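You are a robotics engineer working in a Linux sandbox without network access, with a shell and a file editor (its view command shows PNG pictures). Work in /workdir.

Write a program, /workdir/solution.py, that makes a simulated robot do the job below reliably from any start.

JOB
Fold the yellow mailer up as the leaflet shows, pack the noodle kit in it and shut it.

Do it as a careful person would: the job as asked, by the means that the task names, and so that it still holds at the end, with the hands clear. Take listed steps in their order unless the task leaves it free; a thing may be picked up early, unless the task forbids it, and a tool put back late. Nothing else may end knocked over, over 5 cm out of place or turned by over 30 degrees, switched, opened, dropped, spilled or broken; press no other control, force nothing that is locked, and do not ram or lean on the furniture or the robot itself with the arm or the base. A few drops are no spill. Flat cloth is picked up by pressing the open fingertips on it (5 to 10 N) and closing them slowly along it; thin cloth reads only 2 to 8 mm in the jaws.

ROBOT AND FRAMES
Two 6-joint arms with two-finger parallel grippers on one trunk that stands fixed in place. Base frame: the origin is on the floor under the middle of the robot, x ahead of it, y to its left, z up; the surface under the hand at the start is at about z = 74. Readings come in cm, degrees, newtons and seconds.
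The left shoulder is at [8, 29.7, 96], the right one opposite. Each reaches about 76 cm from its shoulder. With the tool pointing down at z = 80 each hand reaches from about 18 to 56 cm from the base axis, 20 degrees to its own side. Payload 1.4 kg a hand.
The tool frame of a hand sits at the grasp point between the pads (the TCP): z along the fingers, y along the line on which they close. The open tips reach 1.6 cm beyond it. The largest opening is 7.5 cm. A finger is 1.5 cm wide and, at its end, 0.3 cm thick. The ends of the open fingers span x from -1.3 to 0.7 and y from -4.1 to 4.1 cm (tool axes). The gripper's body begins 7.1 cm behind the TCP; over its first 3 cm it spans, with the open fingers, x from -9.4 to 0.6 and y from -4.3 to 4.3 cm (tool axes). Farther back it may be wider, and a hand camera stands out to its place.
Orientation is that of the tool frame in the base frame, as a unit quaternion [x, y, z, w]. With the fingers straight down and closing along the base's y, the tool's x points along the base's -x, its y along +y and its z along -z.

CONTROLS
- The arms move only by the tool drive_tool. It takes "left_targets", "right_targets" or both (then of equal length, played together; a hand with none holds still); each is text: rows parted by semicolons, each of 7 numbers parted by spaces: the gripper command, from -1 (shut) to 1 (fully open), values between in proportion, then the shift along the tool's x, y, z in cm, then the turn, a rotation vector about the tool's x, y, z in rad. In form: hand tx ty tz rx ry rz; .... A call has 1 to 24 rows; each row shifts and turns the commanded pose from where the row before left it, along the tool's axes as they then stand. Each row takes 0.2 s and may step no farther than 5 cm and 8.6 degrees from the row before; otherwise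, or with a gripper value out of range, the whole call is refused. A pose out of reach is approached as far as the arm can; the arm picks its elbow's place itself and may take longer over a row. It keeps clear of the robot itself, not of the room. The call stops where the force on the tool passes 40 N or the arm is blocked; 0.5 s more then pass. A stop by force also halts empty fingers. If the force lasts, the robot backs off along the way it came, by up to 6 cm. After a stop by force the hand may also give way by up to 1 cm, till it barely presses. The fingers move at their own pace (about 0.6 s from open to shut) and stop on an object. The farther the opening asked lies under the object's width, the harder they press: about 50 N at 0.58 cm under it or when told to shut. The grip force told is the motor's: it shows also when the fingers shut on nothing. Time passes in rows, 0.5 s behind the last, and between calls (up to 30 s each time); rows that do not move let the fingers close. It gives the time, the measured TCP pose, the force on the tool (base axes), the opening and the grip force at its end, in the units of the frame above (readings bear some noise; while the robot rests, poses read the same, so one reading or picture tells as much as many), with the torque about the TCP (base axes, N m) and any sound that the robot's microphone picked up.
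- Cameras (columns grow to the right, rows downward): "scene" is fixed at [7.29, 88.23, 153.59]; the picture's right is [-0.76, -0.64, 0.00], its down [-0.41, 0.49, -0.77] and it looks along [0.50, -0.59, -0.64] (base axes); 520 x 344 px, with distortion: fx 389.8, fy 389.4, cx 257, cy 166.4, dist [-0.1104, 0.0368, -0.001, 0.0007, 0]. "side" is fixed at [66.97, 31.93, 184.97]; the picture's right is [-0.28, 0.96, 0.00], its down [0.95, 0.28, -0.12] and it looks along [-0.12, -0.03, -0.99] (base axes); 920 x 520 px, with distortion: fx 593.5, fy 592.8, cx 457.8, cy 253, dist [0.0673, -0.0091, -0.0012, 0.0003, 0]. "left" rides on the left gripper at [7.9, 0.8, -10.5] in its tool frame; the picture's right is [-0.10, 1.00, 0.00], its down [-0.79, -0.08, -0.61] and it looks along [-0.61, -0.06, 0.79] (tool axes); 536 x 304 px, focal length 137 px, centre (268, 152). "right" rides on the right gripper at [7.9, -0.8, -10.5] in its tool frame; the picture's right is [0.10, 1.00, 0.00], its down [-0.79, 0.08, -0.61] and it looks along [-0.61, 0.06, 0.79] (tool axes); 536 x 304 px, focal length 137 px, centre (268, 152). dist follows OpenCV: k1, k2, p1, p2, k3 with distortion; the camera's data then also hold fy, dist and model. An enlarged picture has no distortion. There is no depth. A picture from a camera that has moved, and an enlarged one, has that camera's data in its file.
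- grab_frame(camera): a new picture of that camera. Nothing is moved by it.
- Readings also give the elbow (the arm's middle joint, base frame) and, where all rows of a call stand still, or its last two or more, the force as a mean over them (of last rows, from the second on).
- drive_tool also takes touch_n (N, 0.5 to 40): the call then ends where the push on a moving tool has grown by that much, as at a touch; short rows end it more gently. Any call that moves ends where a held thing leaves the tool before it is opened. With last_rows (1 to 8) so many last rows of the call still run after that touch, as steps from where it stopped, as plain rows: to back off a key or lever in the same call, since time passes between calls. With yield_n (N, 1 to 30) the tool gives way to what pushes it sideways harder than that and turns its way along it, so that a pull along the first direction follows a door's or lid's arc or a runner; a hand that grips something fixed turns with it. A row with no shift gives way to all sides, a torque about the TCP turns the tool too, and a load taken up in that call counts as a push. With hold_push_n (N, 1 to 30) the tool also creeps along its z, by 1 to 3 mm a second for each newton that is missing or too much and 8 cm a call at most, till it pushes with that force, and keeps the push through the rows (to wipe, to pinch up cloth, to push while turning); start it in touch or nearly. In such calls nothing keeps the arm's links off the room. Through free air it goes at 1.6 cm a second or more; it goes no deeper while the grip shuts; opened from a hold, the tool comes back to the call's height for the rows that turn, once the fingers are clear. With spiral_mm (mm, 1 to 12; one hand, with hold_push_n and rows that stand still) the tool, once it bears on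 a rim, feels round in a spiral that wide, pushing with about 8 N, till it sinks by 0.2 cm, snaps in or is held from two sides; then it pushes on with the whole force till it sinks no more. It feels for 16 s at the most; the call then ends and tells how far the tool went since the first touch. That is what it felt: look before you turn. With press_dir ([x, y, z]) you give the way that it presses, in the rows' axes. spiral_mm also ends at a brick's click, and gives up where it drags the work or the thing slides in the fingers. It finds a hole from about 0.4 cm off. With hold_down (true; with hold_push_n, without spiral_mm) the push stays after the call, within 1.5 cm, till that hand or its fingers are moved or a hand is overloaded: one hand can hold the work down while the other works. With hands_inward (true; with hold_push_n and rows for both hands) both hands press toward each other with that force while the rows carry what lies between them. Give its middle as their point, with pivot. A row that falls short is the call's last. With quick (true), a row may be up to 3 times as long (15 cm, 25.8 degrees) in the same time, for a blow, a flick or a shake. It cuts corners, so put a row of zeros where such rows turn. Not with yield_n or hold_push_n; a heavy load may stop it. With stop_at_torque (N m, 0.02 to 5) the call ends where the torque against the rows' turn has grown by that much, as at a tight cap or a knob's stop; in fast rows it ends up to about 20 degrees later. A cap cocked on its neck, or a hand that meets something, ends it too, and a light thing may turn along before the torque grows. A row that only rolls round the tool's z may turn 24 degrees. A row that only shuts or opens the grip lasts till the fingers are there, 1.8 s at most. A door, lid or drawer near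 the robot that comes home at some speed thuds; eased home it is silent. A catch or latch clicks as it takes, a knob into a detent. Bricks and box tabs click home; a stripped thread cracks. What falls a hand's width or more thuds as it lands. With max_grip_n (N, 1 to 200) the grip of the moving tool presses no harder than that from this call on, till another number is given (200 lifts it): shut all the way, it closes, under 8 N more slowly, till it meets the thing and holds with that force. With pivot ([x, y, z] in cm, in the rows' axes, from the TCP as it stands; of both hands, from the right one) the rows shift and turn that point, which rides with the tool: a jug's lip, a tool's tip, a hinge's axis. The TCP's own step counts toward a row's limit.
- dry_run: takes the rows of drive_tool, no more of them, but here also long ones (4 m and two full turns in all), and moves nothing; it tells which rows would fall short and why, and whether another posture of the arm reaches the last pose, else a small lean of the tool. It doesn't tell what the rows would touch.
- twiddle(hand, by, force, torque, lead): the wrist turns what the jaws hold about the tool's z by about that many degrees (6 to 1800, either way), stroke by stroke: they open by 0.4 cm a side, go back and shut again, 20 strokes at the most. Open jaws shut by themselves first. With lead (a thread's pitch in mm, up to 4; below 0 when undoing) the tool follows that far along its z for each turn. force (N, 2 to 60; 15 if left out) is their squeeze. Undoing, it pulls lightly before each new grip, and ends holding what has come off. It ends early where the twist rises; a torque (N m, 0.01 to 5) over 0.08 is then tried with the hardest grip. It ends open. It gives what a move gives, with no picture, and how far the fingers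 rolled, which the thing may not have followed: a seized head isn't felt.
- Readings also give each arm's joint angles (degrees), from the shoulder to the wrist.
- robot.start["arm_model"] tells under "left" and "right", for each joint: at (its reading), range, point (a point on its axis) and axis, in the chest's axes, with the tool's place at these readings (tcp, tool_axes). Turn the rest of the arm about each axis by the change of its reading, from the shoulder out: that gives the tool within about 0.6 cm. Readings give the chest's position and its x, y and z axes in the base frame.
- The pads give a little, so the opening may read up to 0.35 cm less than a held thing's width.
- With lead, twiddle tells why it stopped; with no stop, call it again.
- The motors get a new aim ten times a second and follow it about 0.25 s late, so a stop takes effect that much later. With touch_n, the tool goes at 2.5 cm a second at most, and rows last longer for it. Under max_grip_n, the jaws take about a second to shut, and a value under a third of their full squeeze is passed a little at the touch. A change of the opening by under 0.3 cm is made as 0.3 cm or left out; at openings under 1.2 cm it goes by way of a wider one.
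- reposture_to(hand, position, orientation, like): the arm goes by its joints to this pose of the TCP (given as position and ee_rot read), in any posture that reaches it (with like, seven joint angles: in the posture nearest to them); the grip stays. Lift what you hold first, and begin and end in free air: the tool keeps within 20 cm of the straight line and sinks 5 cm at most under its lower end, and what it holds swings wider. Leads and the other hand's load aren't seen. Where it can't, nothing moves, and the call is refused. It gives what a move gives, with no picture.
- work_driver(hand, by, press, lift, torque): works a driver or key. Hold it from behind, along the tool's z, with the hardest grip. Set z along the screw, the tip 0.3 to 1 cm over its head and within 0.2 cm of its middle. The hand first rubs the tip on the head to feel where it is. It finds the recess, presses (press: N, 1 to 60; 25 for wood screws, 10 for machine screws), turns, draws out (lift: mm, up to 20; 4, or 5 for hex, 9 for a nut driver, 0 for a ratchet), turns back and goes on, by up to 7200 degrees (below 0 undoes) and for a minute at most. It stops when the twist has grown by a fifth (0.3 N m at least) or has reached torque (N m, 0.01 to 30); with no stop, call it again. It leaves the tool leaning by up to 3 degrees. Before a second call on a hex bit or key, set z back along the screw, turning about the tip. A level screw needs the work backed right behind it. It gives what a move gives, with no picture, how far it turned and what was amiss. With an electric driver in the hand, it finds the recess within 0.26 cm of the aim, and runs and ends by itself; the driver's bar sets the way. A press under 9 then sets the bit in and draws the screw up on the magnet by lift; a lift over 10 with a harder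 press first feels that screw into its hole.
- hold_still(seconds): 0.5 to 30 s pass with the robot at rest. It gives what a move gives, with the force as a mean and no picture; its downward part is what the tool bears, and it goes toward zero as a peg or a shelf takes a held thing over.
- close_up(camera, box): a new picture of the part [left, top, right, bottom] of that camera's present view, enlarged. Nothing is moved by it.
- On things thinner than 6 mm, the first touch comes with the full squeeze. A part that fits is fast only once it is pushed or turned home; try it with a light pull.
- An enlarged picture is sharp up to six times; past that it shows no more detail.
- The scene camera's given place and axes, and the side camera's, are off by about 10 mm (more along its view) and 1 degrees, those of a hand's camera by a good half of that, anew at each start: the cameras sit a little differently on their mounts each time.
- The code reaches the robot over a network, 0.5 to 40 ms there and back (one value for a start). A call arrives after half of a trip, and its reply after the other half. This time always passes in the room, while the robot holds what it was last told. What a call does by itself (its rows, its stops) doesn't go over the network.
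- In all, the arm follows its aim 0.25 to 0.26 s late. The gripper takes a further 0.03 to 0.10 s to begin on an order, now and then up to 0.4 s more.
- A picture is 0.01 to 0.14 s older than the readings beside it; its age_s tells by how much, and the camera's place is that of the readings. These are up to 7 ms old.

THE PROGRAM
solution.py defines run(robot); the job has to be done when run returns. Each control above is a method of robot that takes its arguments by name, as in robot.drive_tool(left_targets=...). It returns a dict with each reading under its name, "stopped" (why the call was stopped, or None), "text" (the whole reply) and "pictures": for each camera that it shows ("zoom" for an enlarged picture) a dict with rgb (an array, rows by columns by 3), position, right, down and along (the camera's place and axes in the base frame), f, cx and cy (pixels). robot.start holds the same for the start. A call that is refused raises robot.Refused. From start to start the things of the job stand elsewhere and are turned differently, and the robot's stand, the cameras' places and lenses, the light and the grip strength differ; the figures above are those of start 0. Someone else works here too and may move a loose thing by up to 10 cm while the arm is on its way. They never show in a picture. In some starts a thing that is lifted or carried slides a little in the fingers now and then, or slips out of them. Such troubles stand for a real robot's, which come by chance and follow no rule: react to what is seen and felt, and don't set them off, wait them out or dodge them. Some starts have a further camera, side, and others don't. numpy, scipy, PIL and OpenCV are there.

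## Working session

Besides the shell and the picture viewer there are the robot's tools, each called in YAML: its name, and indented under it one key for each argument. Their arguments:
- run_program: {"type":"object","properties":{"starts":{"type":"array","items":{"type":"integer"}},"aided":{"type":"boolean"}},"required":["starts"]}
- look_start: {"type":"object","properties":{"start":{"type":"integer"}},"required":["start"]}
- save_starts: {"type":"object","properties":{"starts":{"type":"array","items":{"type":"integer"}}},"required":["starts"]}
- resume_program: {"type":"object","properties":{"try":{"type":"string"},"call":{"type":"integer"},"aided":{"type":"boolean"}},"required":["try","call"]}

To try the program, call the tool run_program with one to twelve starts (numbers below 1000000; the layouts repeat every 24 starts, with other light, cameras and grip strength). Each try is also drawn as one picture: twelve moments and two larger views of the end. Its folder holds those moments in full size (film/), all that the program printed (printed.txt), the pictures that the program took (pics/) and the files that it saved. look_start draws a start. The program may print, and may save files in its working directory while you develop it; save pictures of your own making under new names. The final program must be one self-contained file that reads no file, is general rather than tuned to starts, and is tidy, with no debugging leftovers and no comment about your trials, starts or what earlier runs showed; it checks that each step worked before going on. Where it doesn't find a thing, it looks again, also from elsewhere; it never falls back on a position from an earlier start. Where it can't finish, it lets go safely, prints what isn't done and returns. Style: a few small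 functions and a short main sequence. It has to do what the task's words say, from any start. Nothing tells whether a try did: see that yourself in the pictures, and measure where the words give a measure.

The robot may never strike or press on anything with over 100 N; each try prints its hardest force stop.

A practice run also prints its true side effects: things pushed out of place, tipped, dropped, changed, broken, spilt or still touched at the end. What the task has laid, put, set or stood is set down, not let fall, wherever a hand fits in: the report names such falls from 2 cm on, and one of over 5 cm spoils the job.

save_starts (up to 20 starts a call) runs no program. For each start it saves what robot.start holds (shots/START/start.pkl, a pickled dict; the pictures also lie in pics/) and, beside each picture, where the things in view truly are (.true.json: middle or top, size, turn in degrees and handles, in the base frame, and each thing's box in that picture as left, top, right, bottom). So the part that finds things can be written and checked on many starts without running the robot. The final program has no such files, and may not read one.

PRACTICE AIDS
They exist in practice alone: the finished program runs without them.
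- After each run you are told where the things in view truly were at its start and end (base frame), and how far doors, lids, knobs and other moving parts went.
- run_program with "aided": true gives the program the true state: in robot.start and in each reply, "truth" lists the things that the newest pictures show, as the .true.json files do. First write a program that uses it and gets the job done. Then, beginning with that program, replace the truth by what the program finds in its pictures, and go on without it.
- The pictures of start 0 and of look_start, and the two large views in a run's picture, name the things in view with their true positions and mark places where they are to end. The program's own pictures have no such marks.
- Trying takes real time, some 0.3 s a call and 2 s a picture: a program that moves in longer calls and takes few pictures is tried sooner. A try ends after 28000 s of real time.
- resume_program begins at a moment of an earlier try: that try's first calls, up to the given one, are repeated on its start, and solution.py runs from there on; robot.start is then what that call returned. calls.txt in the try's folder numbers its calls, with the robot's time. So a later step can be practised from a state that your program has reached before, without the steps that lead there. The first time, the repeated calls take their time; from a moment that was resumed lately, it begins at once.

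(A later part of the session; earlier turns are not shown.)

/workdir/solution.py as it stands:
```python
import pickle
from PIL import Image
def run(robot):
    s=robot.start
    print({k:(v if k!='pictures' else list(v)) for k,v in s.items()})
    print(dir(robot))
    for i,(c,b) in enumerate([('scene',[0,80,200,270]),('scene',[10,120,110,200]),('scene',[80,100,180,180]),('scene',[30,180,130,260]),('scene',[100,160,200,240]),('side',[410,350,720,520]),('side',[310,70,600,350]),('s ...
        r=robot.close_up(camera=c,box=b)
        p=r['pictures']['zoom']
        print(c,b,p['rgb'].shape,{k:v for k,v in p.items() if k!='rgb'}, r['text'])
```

View /workdir/v/a.png

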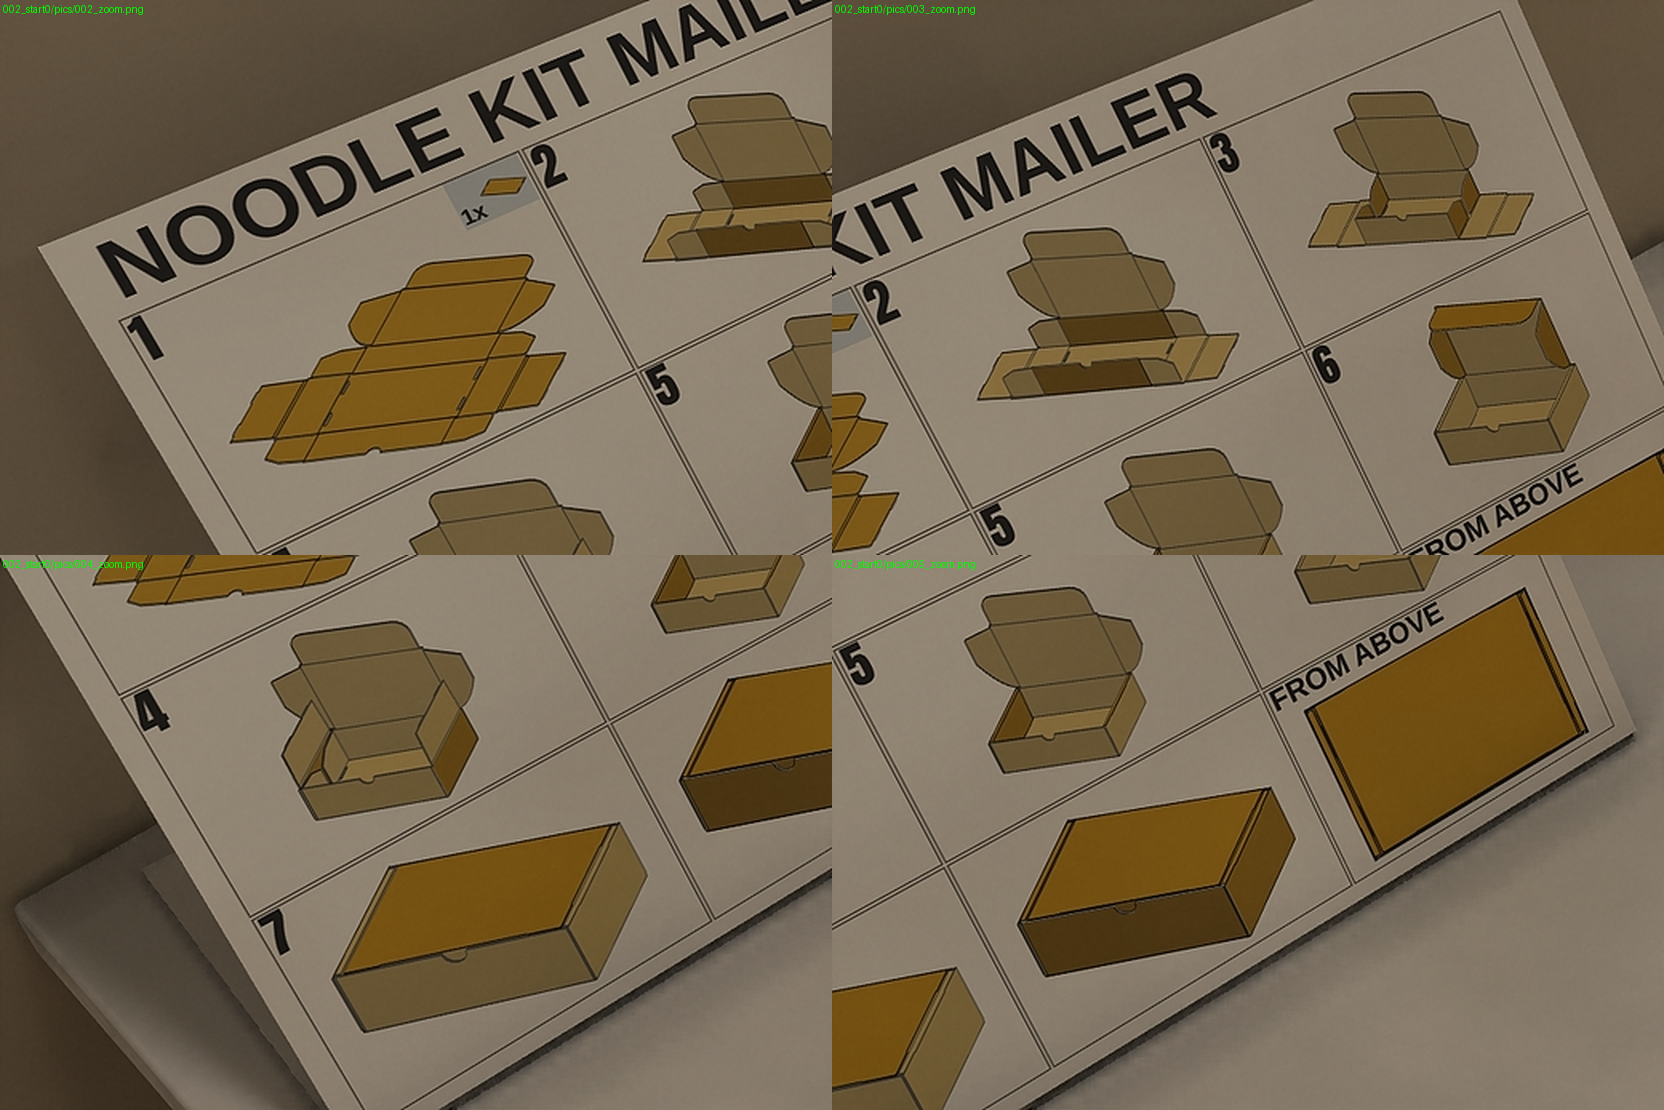

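View /workdir/v/b.png

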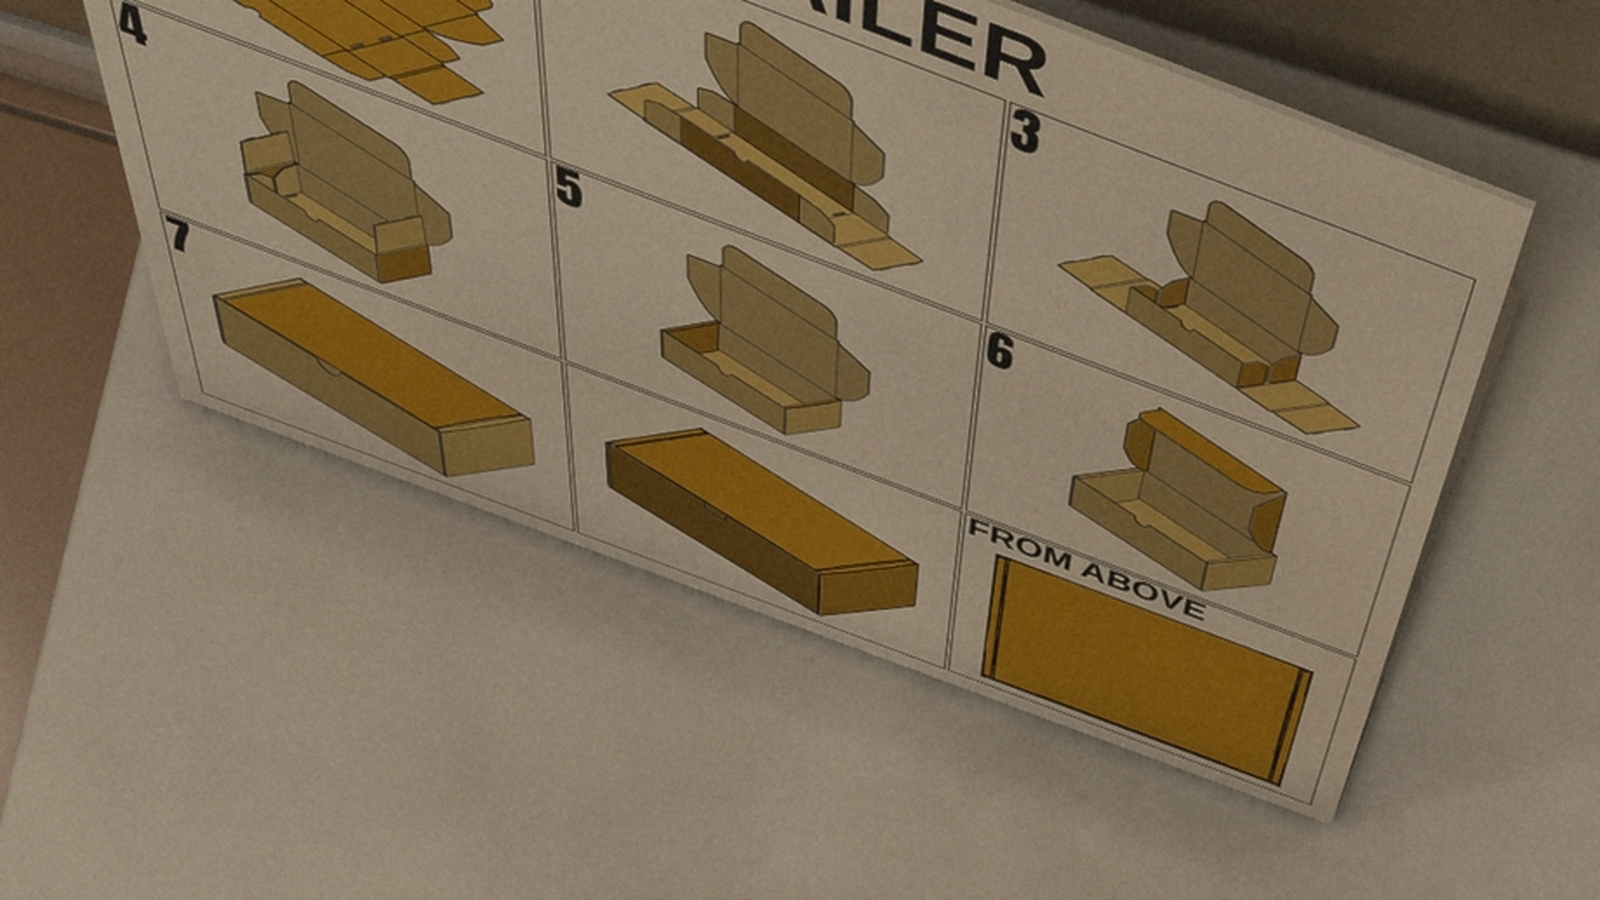

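View /workdir/v/c.png

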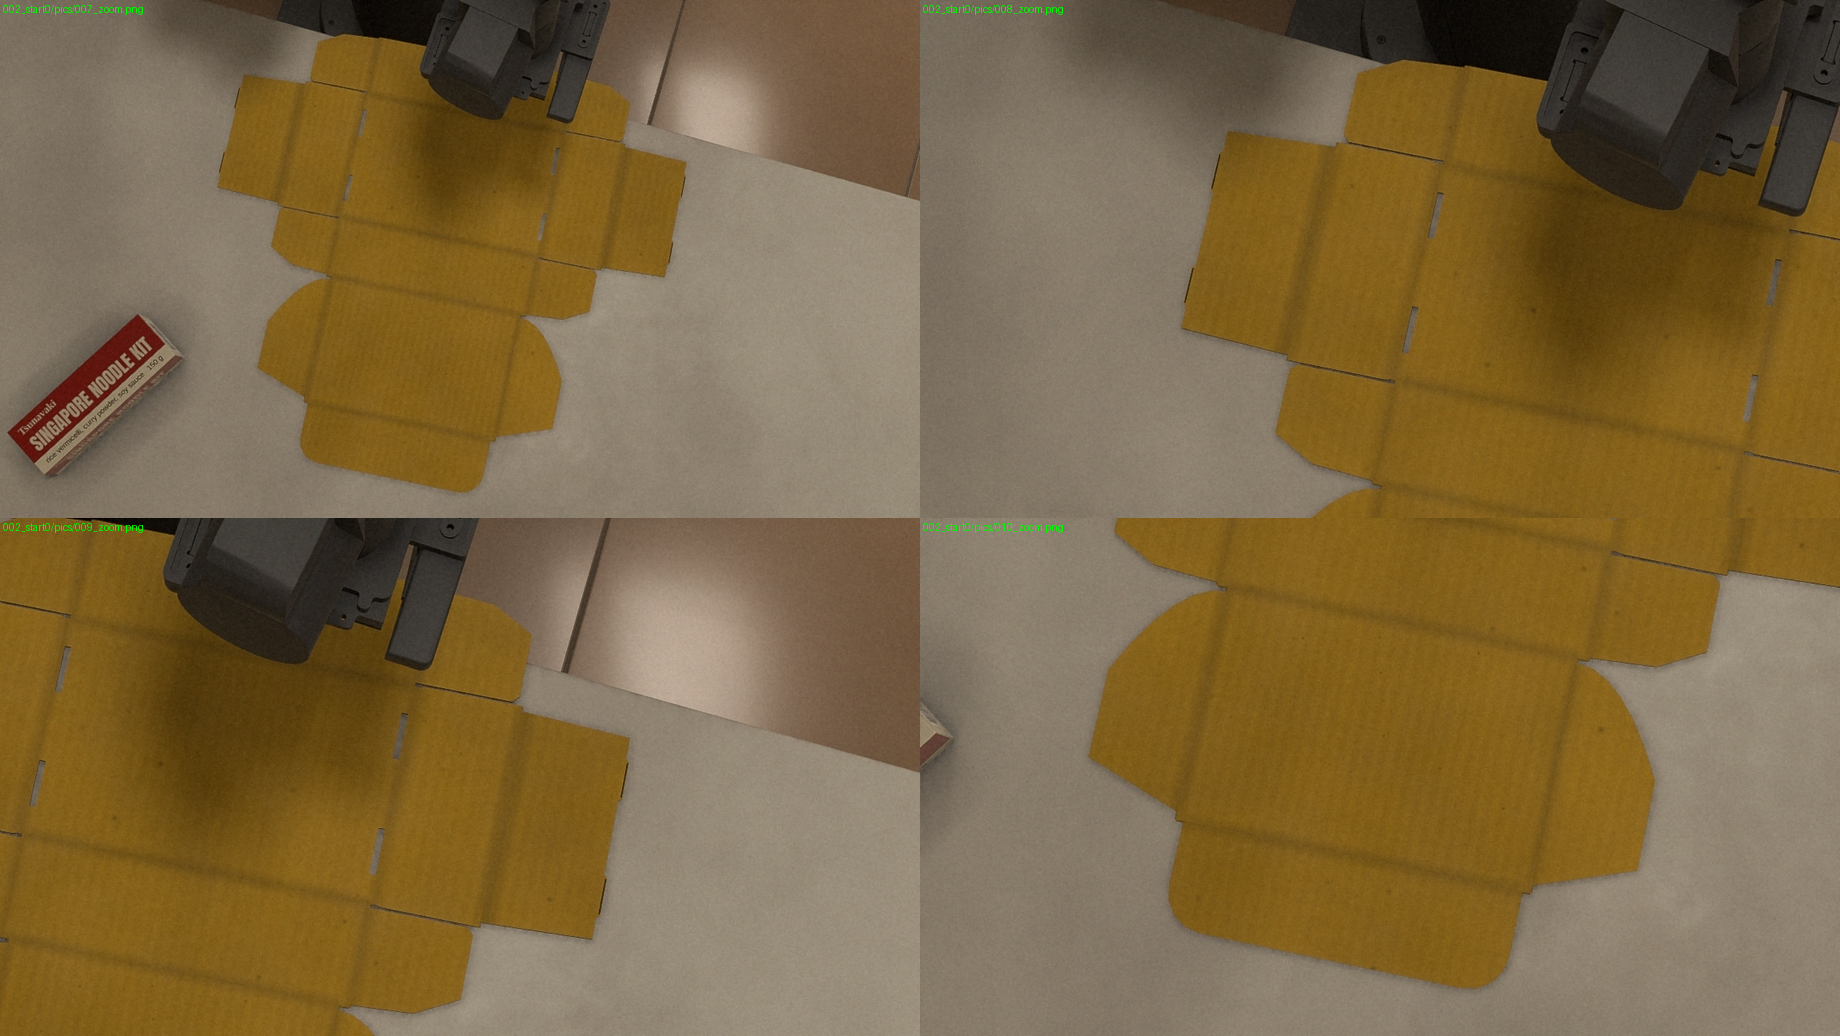

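View /workdir/v/d.png

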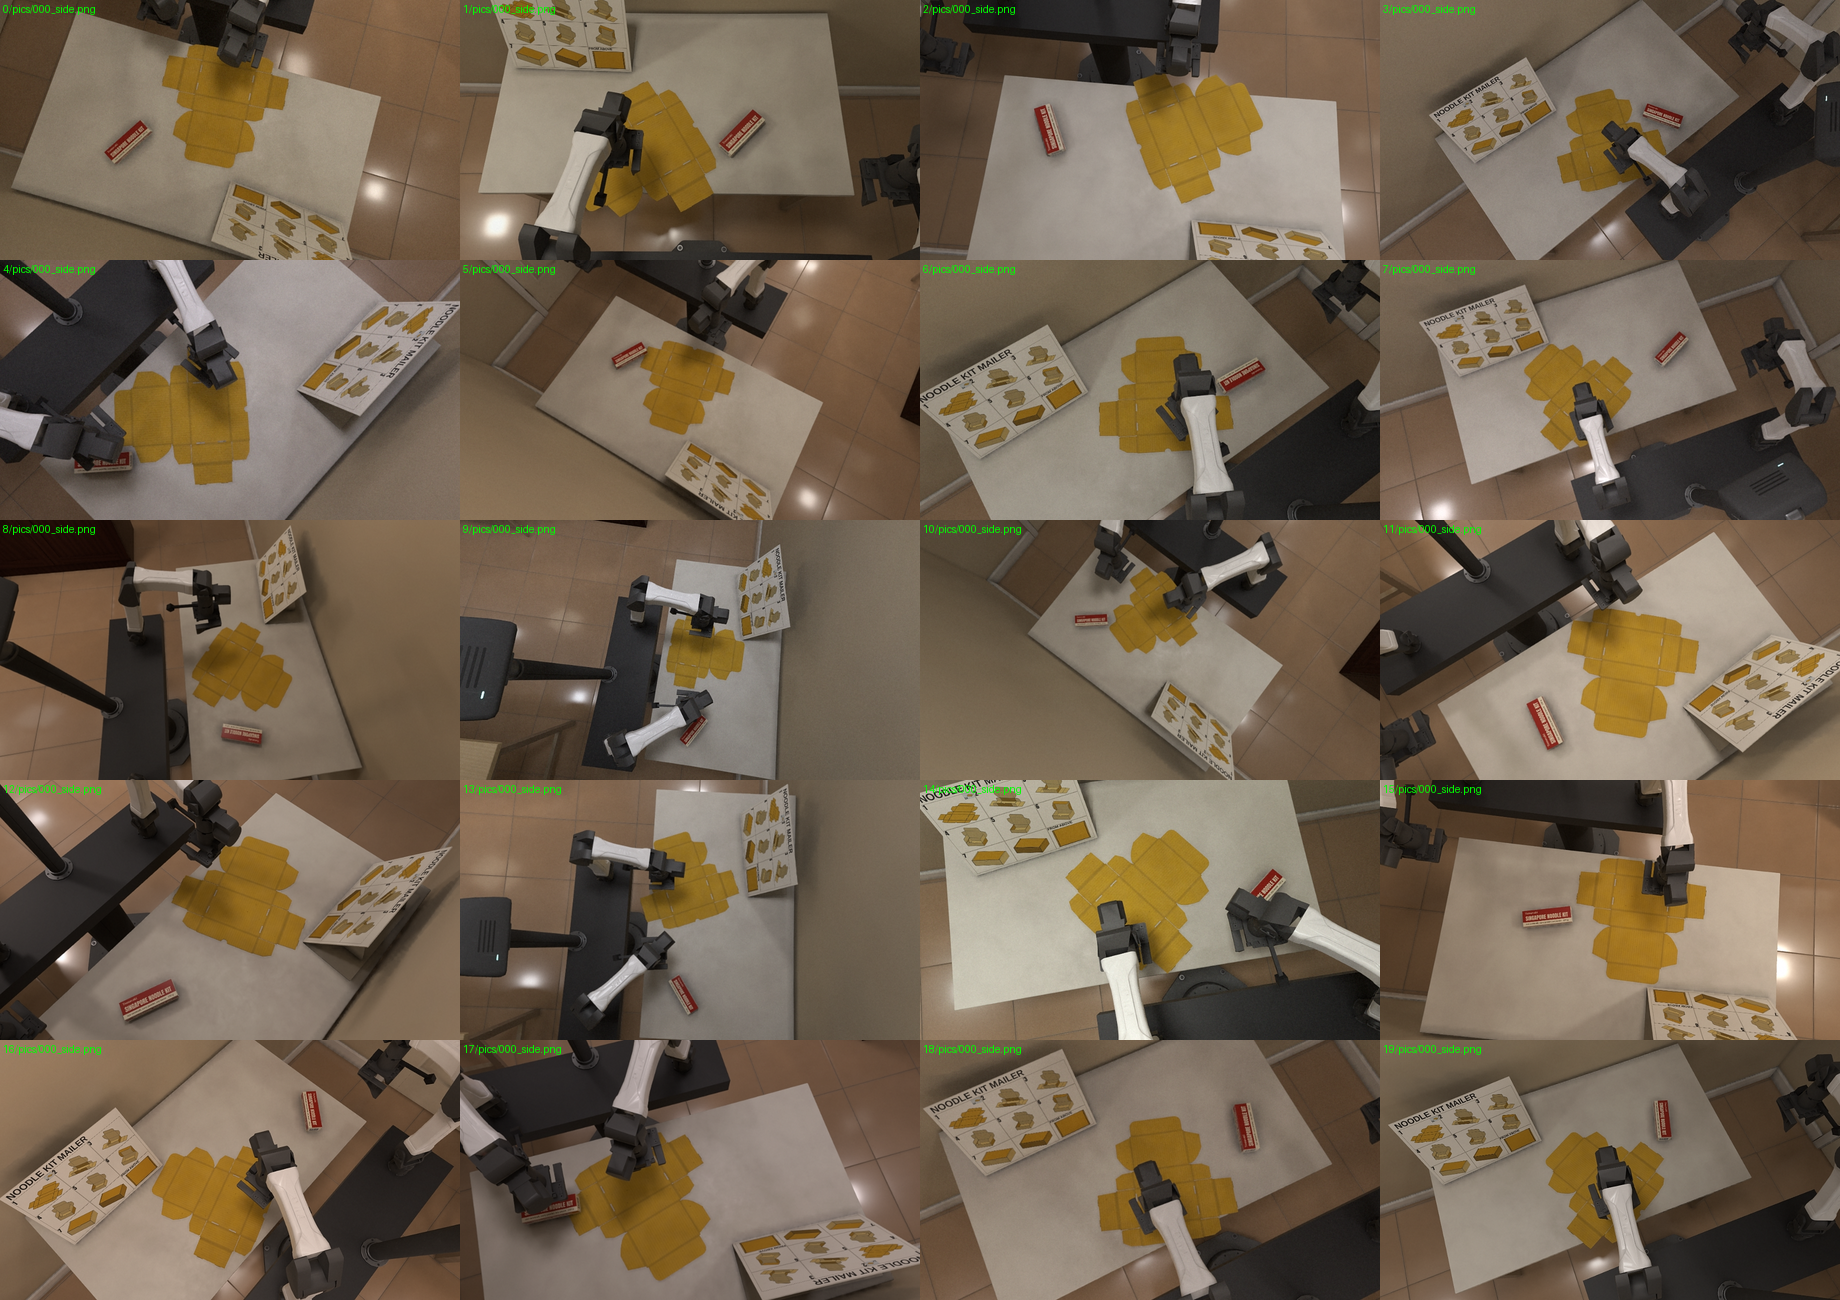

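View /workdir/v/e.png

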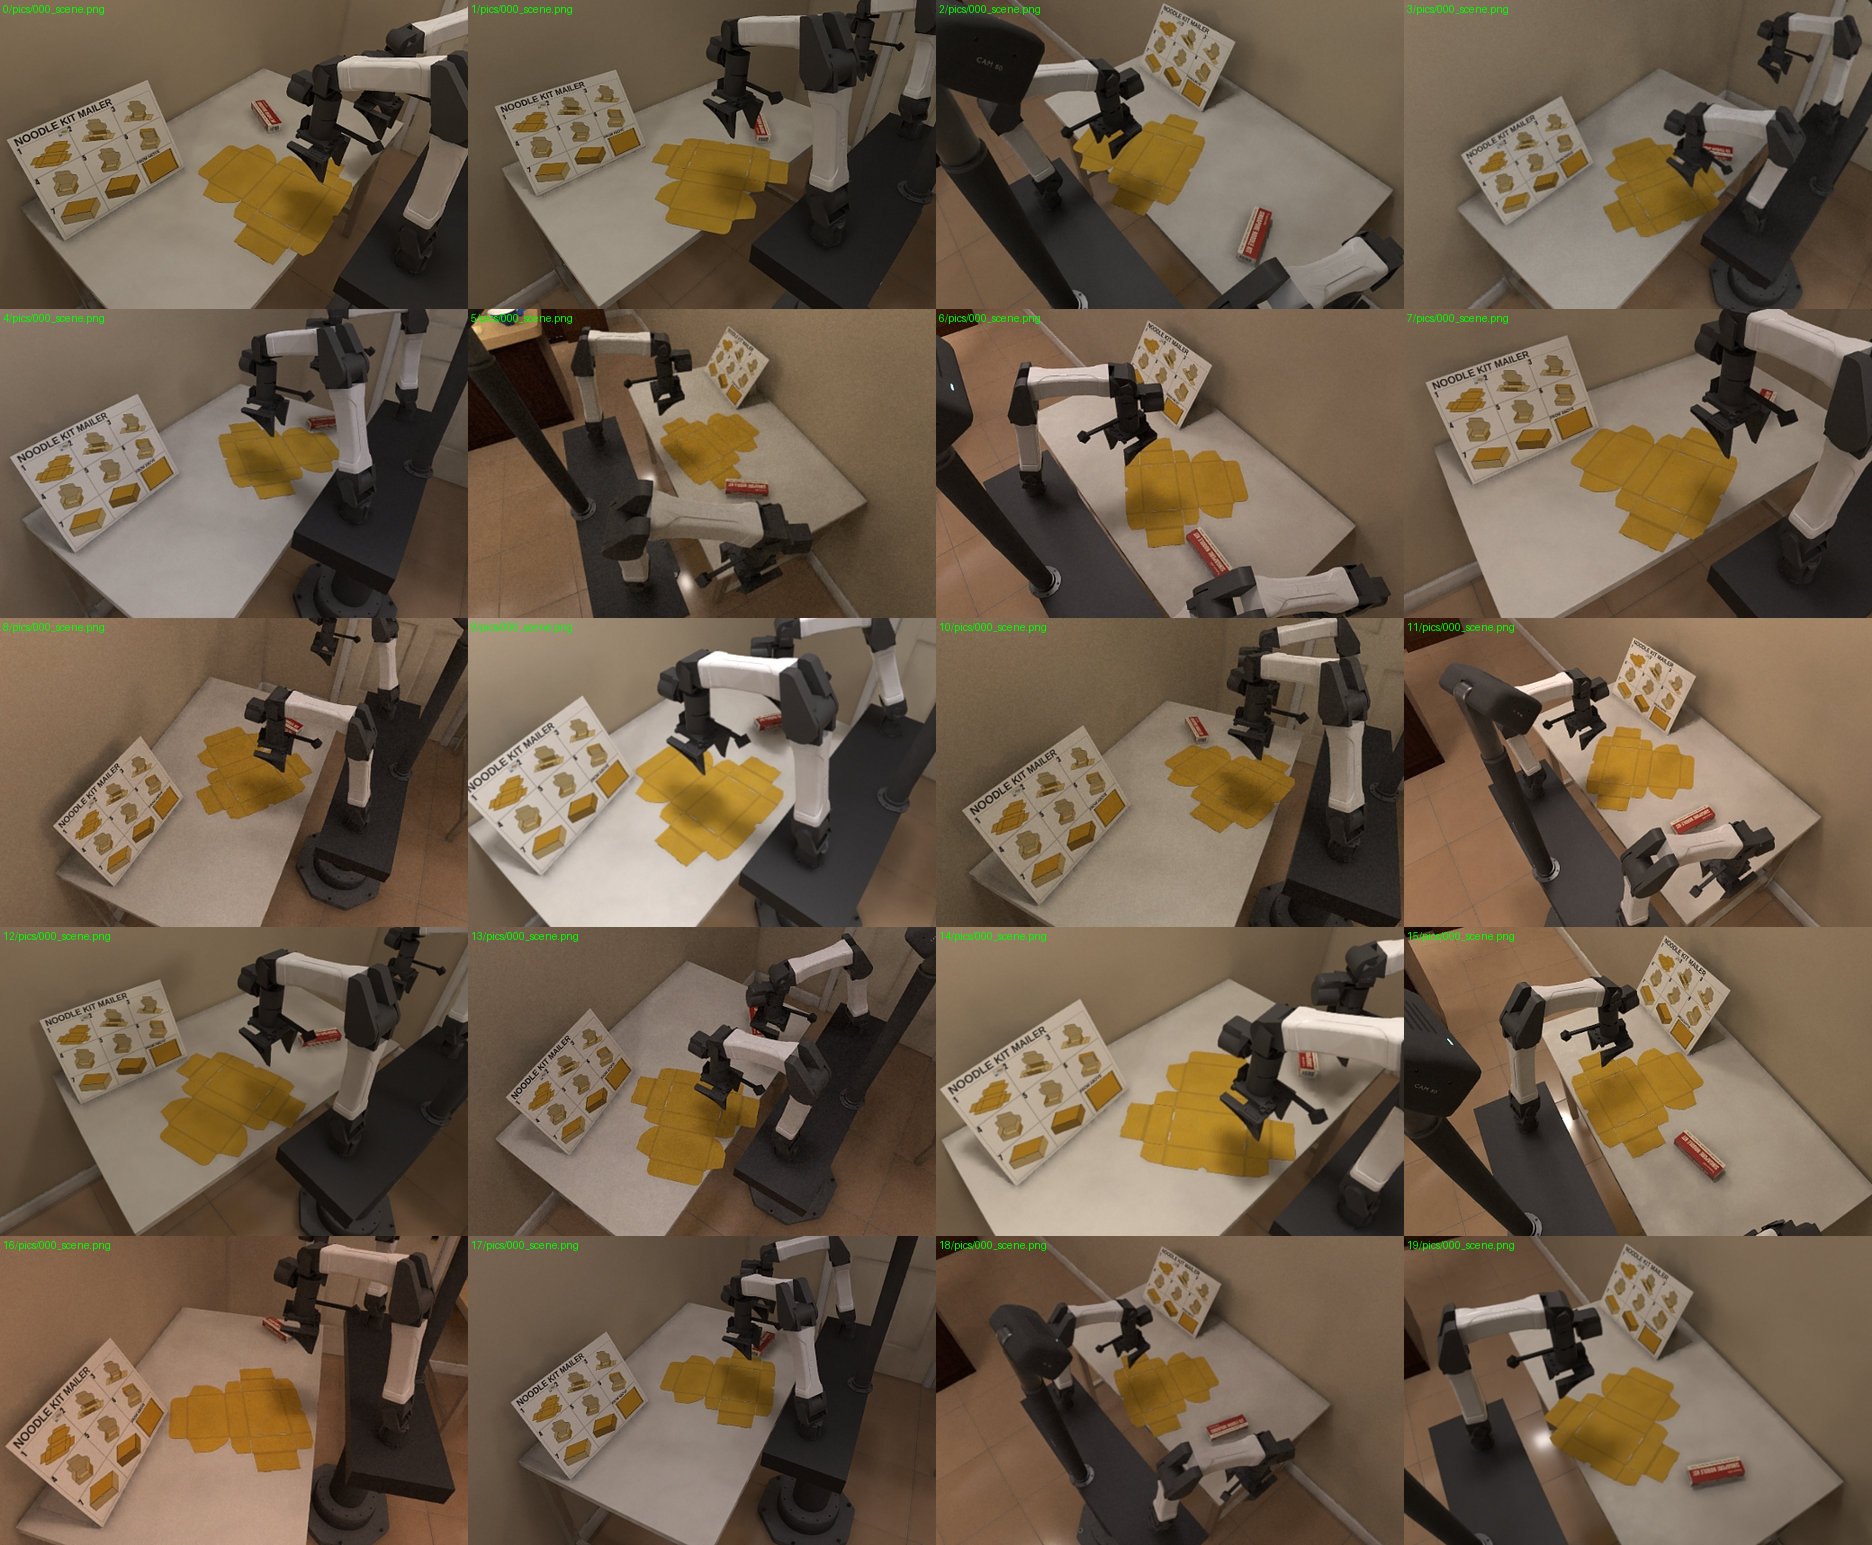

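```bash
cd /workdir; cat > tools/lay.py <<'E'
import json,pickle,numpy as np,glob
for i in range(24):
    try: s=pickle.load(open(f'shots/{i}/start.pkl','rb'))
    except: continue
    T={}
    for f in glob.glob(f'shots/{i}/pics/*.true.json'):
        for t in json.load(open(f))['things']: T[t['name']]=t
    m=T['yellow mailer'];k=T.get('noodle kit')
    print(i,m['centre'],m['size'],m['yaw'],'kit',k and (k['centre'],k['size'],k['yaw']),'L',s['left_position'],'R',s['right_position'],list(s['pictures']),len(T), [n for n in T if 'mailer' not in n and n!='noodle kit'])
    if i==0: names=set(T)
    if set(T)-names: print(set(T)-names)
E
python3 tools/lay.py; python3 -c "
import pickle
for i in range(20):
    s=pickle.load(open(f'/workdir/shots/{i}/start.pkl','rb'))
    print(i,s['chest position'],[(c,p['rgb'].shape[:2],p['position'].tolist(),p['f']) for c,p in s['pictures'].items() if c in('scene','side')], s['pictures']['left']['f'])
"; pip list 2>/dev/null
```

```text
0 [39.9, 20.8, 74.1] [21.1, 13.2, 0.2] -85.0 kit ([71.5, -6.4, 75.9], [17.0, 5.6, 3.8], 150.0) L [30.5, 25.18, 95.13] R [27.11, -1.8, 95.17] ['scene', 'right', 'left', 'side'] 16 []
1 [51.2, 14.7, 74.1] [21.1, 13.2, 0.2] 30.0 kit ([54.0, -11.8, 75.9], [17.0, 5.6, 3.8], -44.0) L [35.49, 24.05, 98.6] R [28.21, -42.78, 97.78] ['scene', 'right', 'left', 'side'] 16 []
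{'yellow mailer tuck flap', 'yellow mailer right lid wing', 'yellow mailer left lid wing'}
2 [46.1, 30.6, 74.1] [21.1, 13.2, 0.2] 26.0 kit ([48.4, -11.9, 75.9], [17.0, 5.6, 3.8], -155.0) L [26.27, 29.46, 95.23] R [30.87, -37.13, 95.01] ['scene', 'right', 'left', 'side'] 16 []
{'yellow mailer tuck flap', 'yellow mailer right lid wing', 'yellow mailer left lid wing'}
3 [38.8, 31.9, 74.1] [21.1, 13.2, 0.2] -113.0 kit ([38.3, 3.0, 75.9], [17.0, 5.6, 3.8], -150.0) L [27.05, 32.14, 95.21] R [31.54, -34.83, 96.89] ['scene', 'right', 'left', 'side'] 16 []
4 [47.4, 7.8, 74.1] [21.1, 13.2, 0.2] 137.0 kit ([34.3, -27.0, 75.9], [17.0, 5.6, 3.8], 46.0) L [35.61, 17.04, 95.25] R [29.37, -16.17, 99.62] ['scene', 'right', 'left', 'side'] 16 []
{'yellow mailer tuck flap', 'yellow mailer right lid wing', 'yellow mailer left lid wing'}
5 [47.0, 17.9, 74.1] [21.1, 13.2, 0.2] -79.0 kit ([55.2, -10.6, 76.0], [17.0, 5.6, 3.8], 151.0) L [32.05, 23.26, 100.59] R [28.92, -41.4, 96.75] ['scene', 'right', 'left', 'side'] 16 []
{'yellow mailer left lid wing'}
6 [43.7, 12.8, 74.1] [21.1, 13.2, 0.2] -121.0 kit ([40.1, -17.8, 75.9], [17.0, 5.6, 3.8], 86.0) L [30.3, 14.02, 102.14] R [35.29, -49.22, 95.06] ['scene', 'right', 'left', 'side'] 16 []
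7 [45.9, 27.1, 74.1] [21.1, 13.2, 0.2] -62.0 kit ([55.8, -16.2, 75.9], [17.0, 5.6, 3.8], -62.0) L [27.66, 28.19, 102.11] R [30.15, -38.96, 94.95] ['scene', 'right', 'left', 'side'] 16 []
{'yellow mailer left lid wing'}
8 [46.5, 18.0, 74.1] [21.1, 13.2, 0.2] -129.0 kit ([46.7, -17.4, 75.9], [17.0, 5.6, 3.8], 162.0) L [34.08, 25.61, 100.89] R [36.36, -46.85, 95.07] ['scene', 'right', 'left', 'side'] 16 []
9 [35.9, 21.6, 74.1] [21.1, 13.2, 0.2] -93.0 kit ([43.6, -23.1, 75.9], [17.0, 5.6, 3.8], 57.0) L [35.53, 28.73, 97.52] R [32.7, -7.35, 95.24] ['scene', 'right', 'left', 'side'] 16 []
{'yellow mailer left lid wing'}
10 [37.1, 2.7, 74.1] [21.1, 13.2, 0.2] -106.0 kit ([67.0, -23.2, 75.9], [17.0, 5.6, 3.8], 130.0) L [31.71, 10.69, 97.55] R [36.78, -21.0, 95.16] ['scene', 'right', 'left', 'side'] 16 []
{'yellow mailer right lid wing'}
11 [44.4, 31.5, 74.1] [21.1, 13.2, 0.2] -133.0 kit ([50.0, -8.9, 75.9], [17.0, 5.6, 3.8], 174.0) L [25.76, 30.05, 101.37] R [31.18, -36.33, 95.35] ['scene', 'right', 'left', 'side'] 16 []
{'yellow mailer right lid wing'}
12 [47.0, 31.4, 74.1] [21.1, 13.2, 0.2] 19.0 kit ([46.6, -10.5, 75.9], [17.0, 5.6, 3.8], 66.0) L [31.53, 30.54, 99.48] R [30.91, -36.55, 95.09] ['scene', 'right', 'left', 'side'] 16 []
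{'yellow mailer tuck flap', 'yellow mailer right lid wing', 'yellow mailer left lid wing'}
13 [43.5, 24.5, 74.1] [21.1, 13.2, 0.2] 21.0 kit ([43.0, -21.6, 75.9], [17.0, 5.6, 3.8], -56.0) L [27.79, 28.01, 95.17] R [27.08, -3.51, 95.28] ['scene', 'right', 'left', 'side'] 16 []
{'yellow mailer tuck flap', 'yellow mailer right lid wing', 'yellow mailer left lid wing'}
14 [46.1, 30.4, 74.1] [21.1, 13.2, 0.2] -142.0 kit ([44.3, -13.4, 75.9], [17.0, 5.6, 3.8], -52.0) L [28.59, 32.04, 95.22] R [27.29, -0.38, 95.28] ['scene', 'right', 'left', 'side'] 16 []
{'yellow mailer right lid wing'}
15 [38.1, 33.1, 74.1] [21.1, 13.2, 0.2] -91.0 kit ([50.4, 0.4, 75.9], [17.0, 5.6, 3.8], 103.0) L [33.97, 37.43, 95.21] R [31.47, -34.77, 94.97] ['scene', 'right', 'left', 'side'] 16 []
{'yellow mailer left lid wing'}
16 [40.9, 16.6, 74.1] [21.1, 13.2, 0.2] -71.0 kit ([43.7, -33.7, 75.9], [17.0, 5.6, 3.8], 136.0) L [30.61, 13.22, 100.76] R [27.45, -44.09, 97.3] ['scene', 'right', 'left', 'side'] 16 []
17 [37.7, 4.2, 74.1] [21.1, 13.2, 0.2] -75.0 kit ([39.2, -22.9, 76.0], [17.0, 5.6, 3.8], 86.0) L [32.43, 8.54, 95.14] R [35.67, -17.08, 95.15] ['scene', 'right', 'left', 'side'] 16 []
18 [41.1, 21.1, 74.1] [21.1, 13.2, 0.2] -108.0 kit ([53.3, -15.8, 75.9], [17.0, 5.6, 3.8], -18.0) L [34.07, 26.75, 95.24] R [29.43, -40.4, 98.17] ['scene', 'right', 'left', 'side'] 16 []
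19 [42.7, 20.5, 74.1] [21.1, 13.2, 0.2] -60.0 kit ([64.4, -8.4, 75.9], [17.0, 5.6, 3.8], 161.0) L [30.24, 25.38, 102.8] R [37.72, -44.42, 95.03] ['scene', 'right', 'left', 'side'] 16 []
{'yellow mailer left lid wing'}
0 [0.0, -0.01, 95.99] [('scene', (344, 520), [7.29, 88.23, 153.59], 389.8), ('side', (520, 920), [66.97, 31.93, 184.97], 593.5)] 137.2
1 [0.0, 0.01, 95.99] [('scene', (344, 520), [-6.93, 81.0, 140.42], 350.2), ('side', (520, 920), [15.06, 5.15, 188.78], 704.3)] 137.2
2 [0.01, -0.01, 96.0] [('scene', (344, 520), [-2.23, -34.01, 169.7], 390.7), ('side', (520, 920), [74.57, 24.56, 194.55], 699.7)] 137.2
3 [0.01, 0.0, 96.01] [('scene', (344, 520), [-10.6, 105.47, 191.13], 427.5), ('side', (520, 920), [9.25, 57.2, 224.3], 705.3)] 137.2
4 [0.01, 0.0, 95.99] [('scene', (344, 520), [-1.5, 93.62, 146.09], 361.5), ('side', (520, 920), [57.25, 5.9, 191.91], 705.3)] 137.2
5 [-0.02, -0.0, 96.02] [('scene', (344, 520), [14.31, -53.32, 165.42], 281.2), ('side', (520, 920), [80.1, 38.98, 191.62], 493.0)] 137.2
6 [0.0, 0.02, 96.01] [('scene', (344, 520), [3.51, -40.81, 175.52], 367.6), ('side', (520, 920), [19.16, 35.62, 191.01], 682.7)] 137.2
7 [-0.01, 0.0, 96.01] [('scene', (344, 520), [-9.42, 77.09, 154.04], 427.5), ('side', (520, 920), [12.79, 29.78, 226.47], 705.3)] 137.2
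8 [-0.0, -0.01, 95.99] [('scene', (344, 520), [17.04, 108.45, 193.46], 427.5), ('side', (520, 920), [38.8, -30.42, 190.92], 502.3)] 137.2
9 [0.0, 0.01, 96.0] [('scene', (344, 520), [0.5, 78.45, 156.33], 384.8), ('side', (520, 920), [37.4, 3.27, 188.17], 385.4)] 137.2
10 [0.01, 0.01, 95.99] [('scene', (344, 520), [21.36, 93.65, 150.11], 373.6), ('side', (520, 920), [65.04, 12.69, 188.44], 411.8)] 137.2
11 [-0.01, 0.0, 95.99] [('scene', (344, 520), [-9.03, -56.76, 193.64], 407.2), ('side', (520, 920), [57.13, 10.47, 193.29], 664.2)] 137.2
12 [-0.0, 0.01, 95.99] [('scene', (344, 520), [-10.6, 79.1, 155.06], 350.1), ('side', (520, 920), [78.31, -8.89, 188.39], 705.3)] 137.2
13 [0.0, -0.01, 95.99] [('scene', (344, 520), [1.14, 84.51, 194.39], 420.6), ('side', (520, 920), [44.69, 0.09, 221.88], 618.3)] 137.2
14 [0.01, 0.03, 95.99] [('scene', (344, 520), [5.43, 79.17, 159.67], 427.5), ('side', (520, 920), [27.07, 26.64, 185.81], 679.5)] 137.2
15 [0.01, 0.02, 96.0] [('scene', (344, 520), [8.67, -31.82, 178.12], 397.2), ('side', (520, 920), [63.05, 23.92, 195.25], 667.2)] 137.2
16 [-0.01, 0.0, 96.0] [('scene', (344, 520), [33.92, 93.26, 150.25], 367.4), ('side', (520, 920), [24.86, 37.9, 189.07], 614.2)] 137.2
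17 [0.01, -0.01, 96.0] [('scene', (344, 520), [-0.09, 116.02, 172.17], 427.5), ('side', (520, 920), [68.59, 13.73, 187.44], 701.6)] 137.2
18 [0.01, 0.01, 96.0] [('scene', (344, 520), [-9.41, -53.8, 202.46], 392.8), ('side', (520, 920), [27.8, 34.6, 194.0], 705.3)] 137.2
19 [-0.0, 0.0, 95.99] [('scene', (344, 520), [15.54, -39.87, 181.37], 408.5), ('side', (520, 920), [16.06, 33.52, 196.43], 633.6)] 137.2
```

View /workdir/runs/002_start0/film.png

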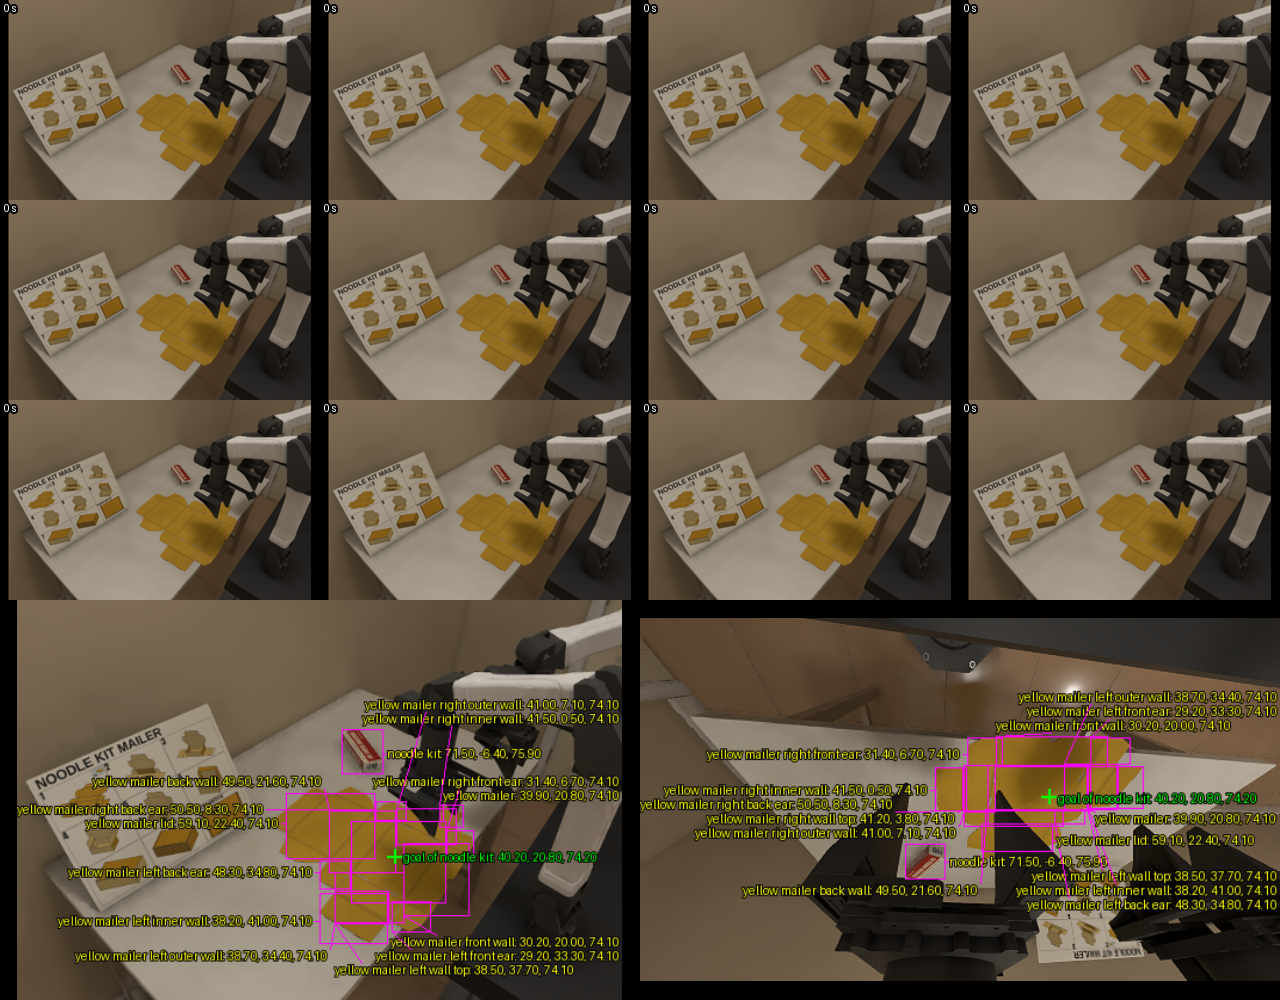

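```bash
cd /workdir; python3 -c "
import numpy,scipy,cv2,PIL;print(numpy.__version__,scipy.__version__,cv2.__version__,PIL.__version__)
import importlib
for m in ['matplotlib','numba','skimage','sklearn']:
    try: importlib.import_module(m);print(m,'ok')
    except Exception as e: print(m,'no')
"; which gcc g++ cc
cat > tools/lib0.py <<'E'
import numpy as np, cv2, pickle, json, time
from scipy.spatial.transform import Rotation as Rot, Slerp
np.set_printoptions(precision=2,suppress=True,linewidth=200)
A=lambda *a: np.array(a,float)
def rv(v): return Rot.from_rotvec(v).as_matrix()
def Rz(d): return rv([0,0,np.radians(d)])
def Ry(d): return rv([0,np.radians(d),0])
def Rx(d): return rv([np.radians(d),0,0])
DOWN=np.diag([-1.,1,-1])
def pose(r,h): return np.array(r[h+'_position'],float), Rot.from_quat(r[h+'_ee_rot']).as_matrix()
def ang(Ra,Rb): return np.degrees(Rot.from_matrix(Ra.T@Rb).magnitude())
def rowtext(g,a,b):
    t=a[1].T@(b[0]-a[0]); r=Rot.from_matrix(a[1].T@b[1]).as_rotvec()
    return '%.3f %.4f %.4f %.4f %.5f %.5f %.5f'%(g,*t,*r)
def interp(a,b,n):
    r=Rot.from_matrix(a[1].T@b[1]).as_rotvec()
    return [(a[0]+(b[0]-a[0])*k/n,a[1]@rv(r*k/n)) for k in range(1,n+1)]
E
cat > exp.py <<'E'
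def run(robot):
    r=robot.start
    cmd={h:pose(r,h) for h in('left','right')}
    def show(r,h,tag=''):
        p,R=pose(r,h)
        print(tag,'t',r['time'],h,'cmd',cmd[h][0],'err',p-cmd[h][0],'rot',np.degrees(Rot.from_matrix(R@cmd[h][1].T).as_rotvec()),'F',r[h+'_ft_force'],'w',r[h+'_gripper_width'],r['stopped'],list(r.get('pictures',{})))
    def go(h,p,R,g=1,step=3):
        b=(np.array(p,float),R);a=cmd[h]
        n=int(max(1,np.ceil(np.linalg.norm(b[0]-a[0])/step),np.ceil(ang(a[1],b[1])/8)))
        P=[a]+interp(a,b,n)
        rows=[rowtext(g,P[i],P[i+1]) for i in range(n)]
        for i in range(0,n,24):
            t=time.time()
            r=robot.drive_tool(**{h+'_targets':';'.join(rows[i:i+24])})
            print('real',time.time()-t)
        cmd[h]=b; show(r,h); return r
    r=go('right',[30,-30,98],DOWN)
    print(r['text']); print(r.keys())
    for i in range(3): go('right',[30,-30,98],DOWN)
    for i in range(3):
        go('left',[45,25,90],DOWN)
        go('left',[30,25,90],DOWN)
    go('left',[45,10,85],DOWN)
    go('left',[45,10,85],DOWN)
    r=robot.hold_still(seconds=2); show(r,'left','still')
    print(robot.dry_run(left_targets='1 -40 0 0 0 0 0'))
    # views of gripper
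    def zoom(cam,p,half=75):
        c=robot.start['pictures'][cam]; d=np.array(p)-c['position']; z=d@c['along']
        u=c['cx']+c['f']*(d@c['right'])/z; v=c['cy']+c['f']*(d@c['down'])/z
        robot.close_up(camera=cam,box=[int(u-half*1.6),int(v-half*.9),int(u+half*1.6),int(v+half*.9)])
    H=Ry(-90)@DOWN
    for roll,g in((0,1),(0,-1),(90,-1),(90,1),(-90,1)):
        go('left',[68,30,100],H@Rz(roll),g)
        r=go('left',[68,30,100],H@Rz(roll),g)
        zoom('side',[62,30,100],60); zoom('scene',[62,30,100],50)
    robot.grab_frame(camera='left')
E
cat tools/lib0.py exp.py > solution.py
```

```text
2.3.5 1.16.1 4.12.0 12.3.0
matplotlib no
numba no
skimage no
sklearn no
which: no gcc in (/usr/local/sbin:/usr/local/bin:/usr/sbin:/usr/bin:/sbin:/bin)
which: no g++ in (/usr/local/sbin:/usr/local/bin:/usr/sbin:/usr/bin:/sbin:/bin)
which: no cc in (/usr/local/sbin:/usr/local/bin:/usr/sbin:/usr/bin:/sbin:/bin)
```

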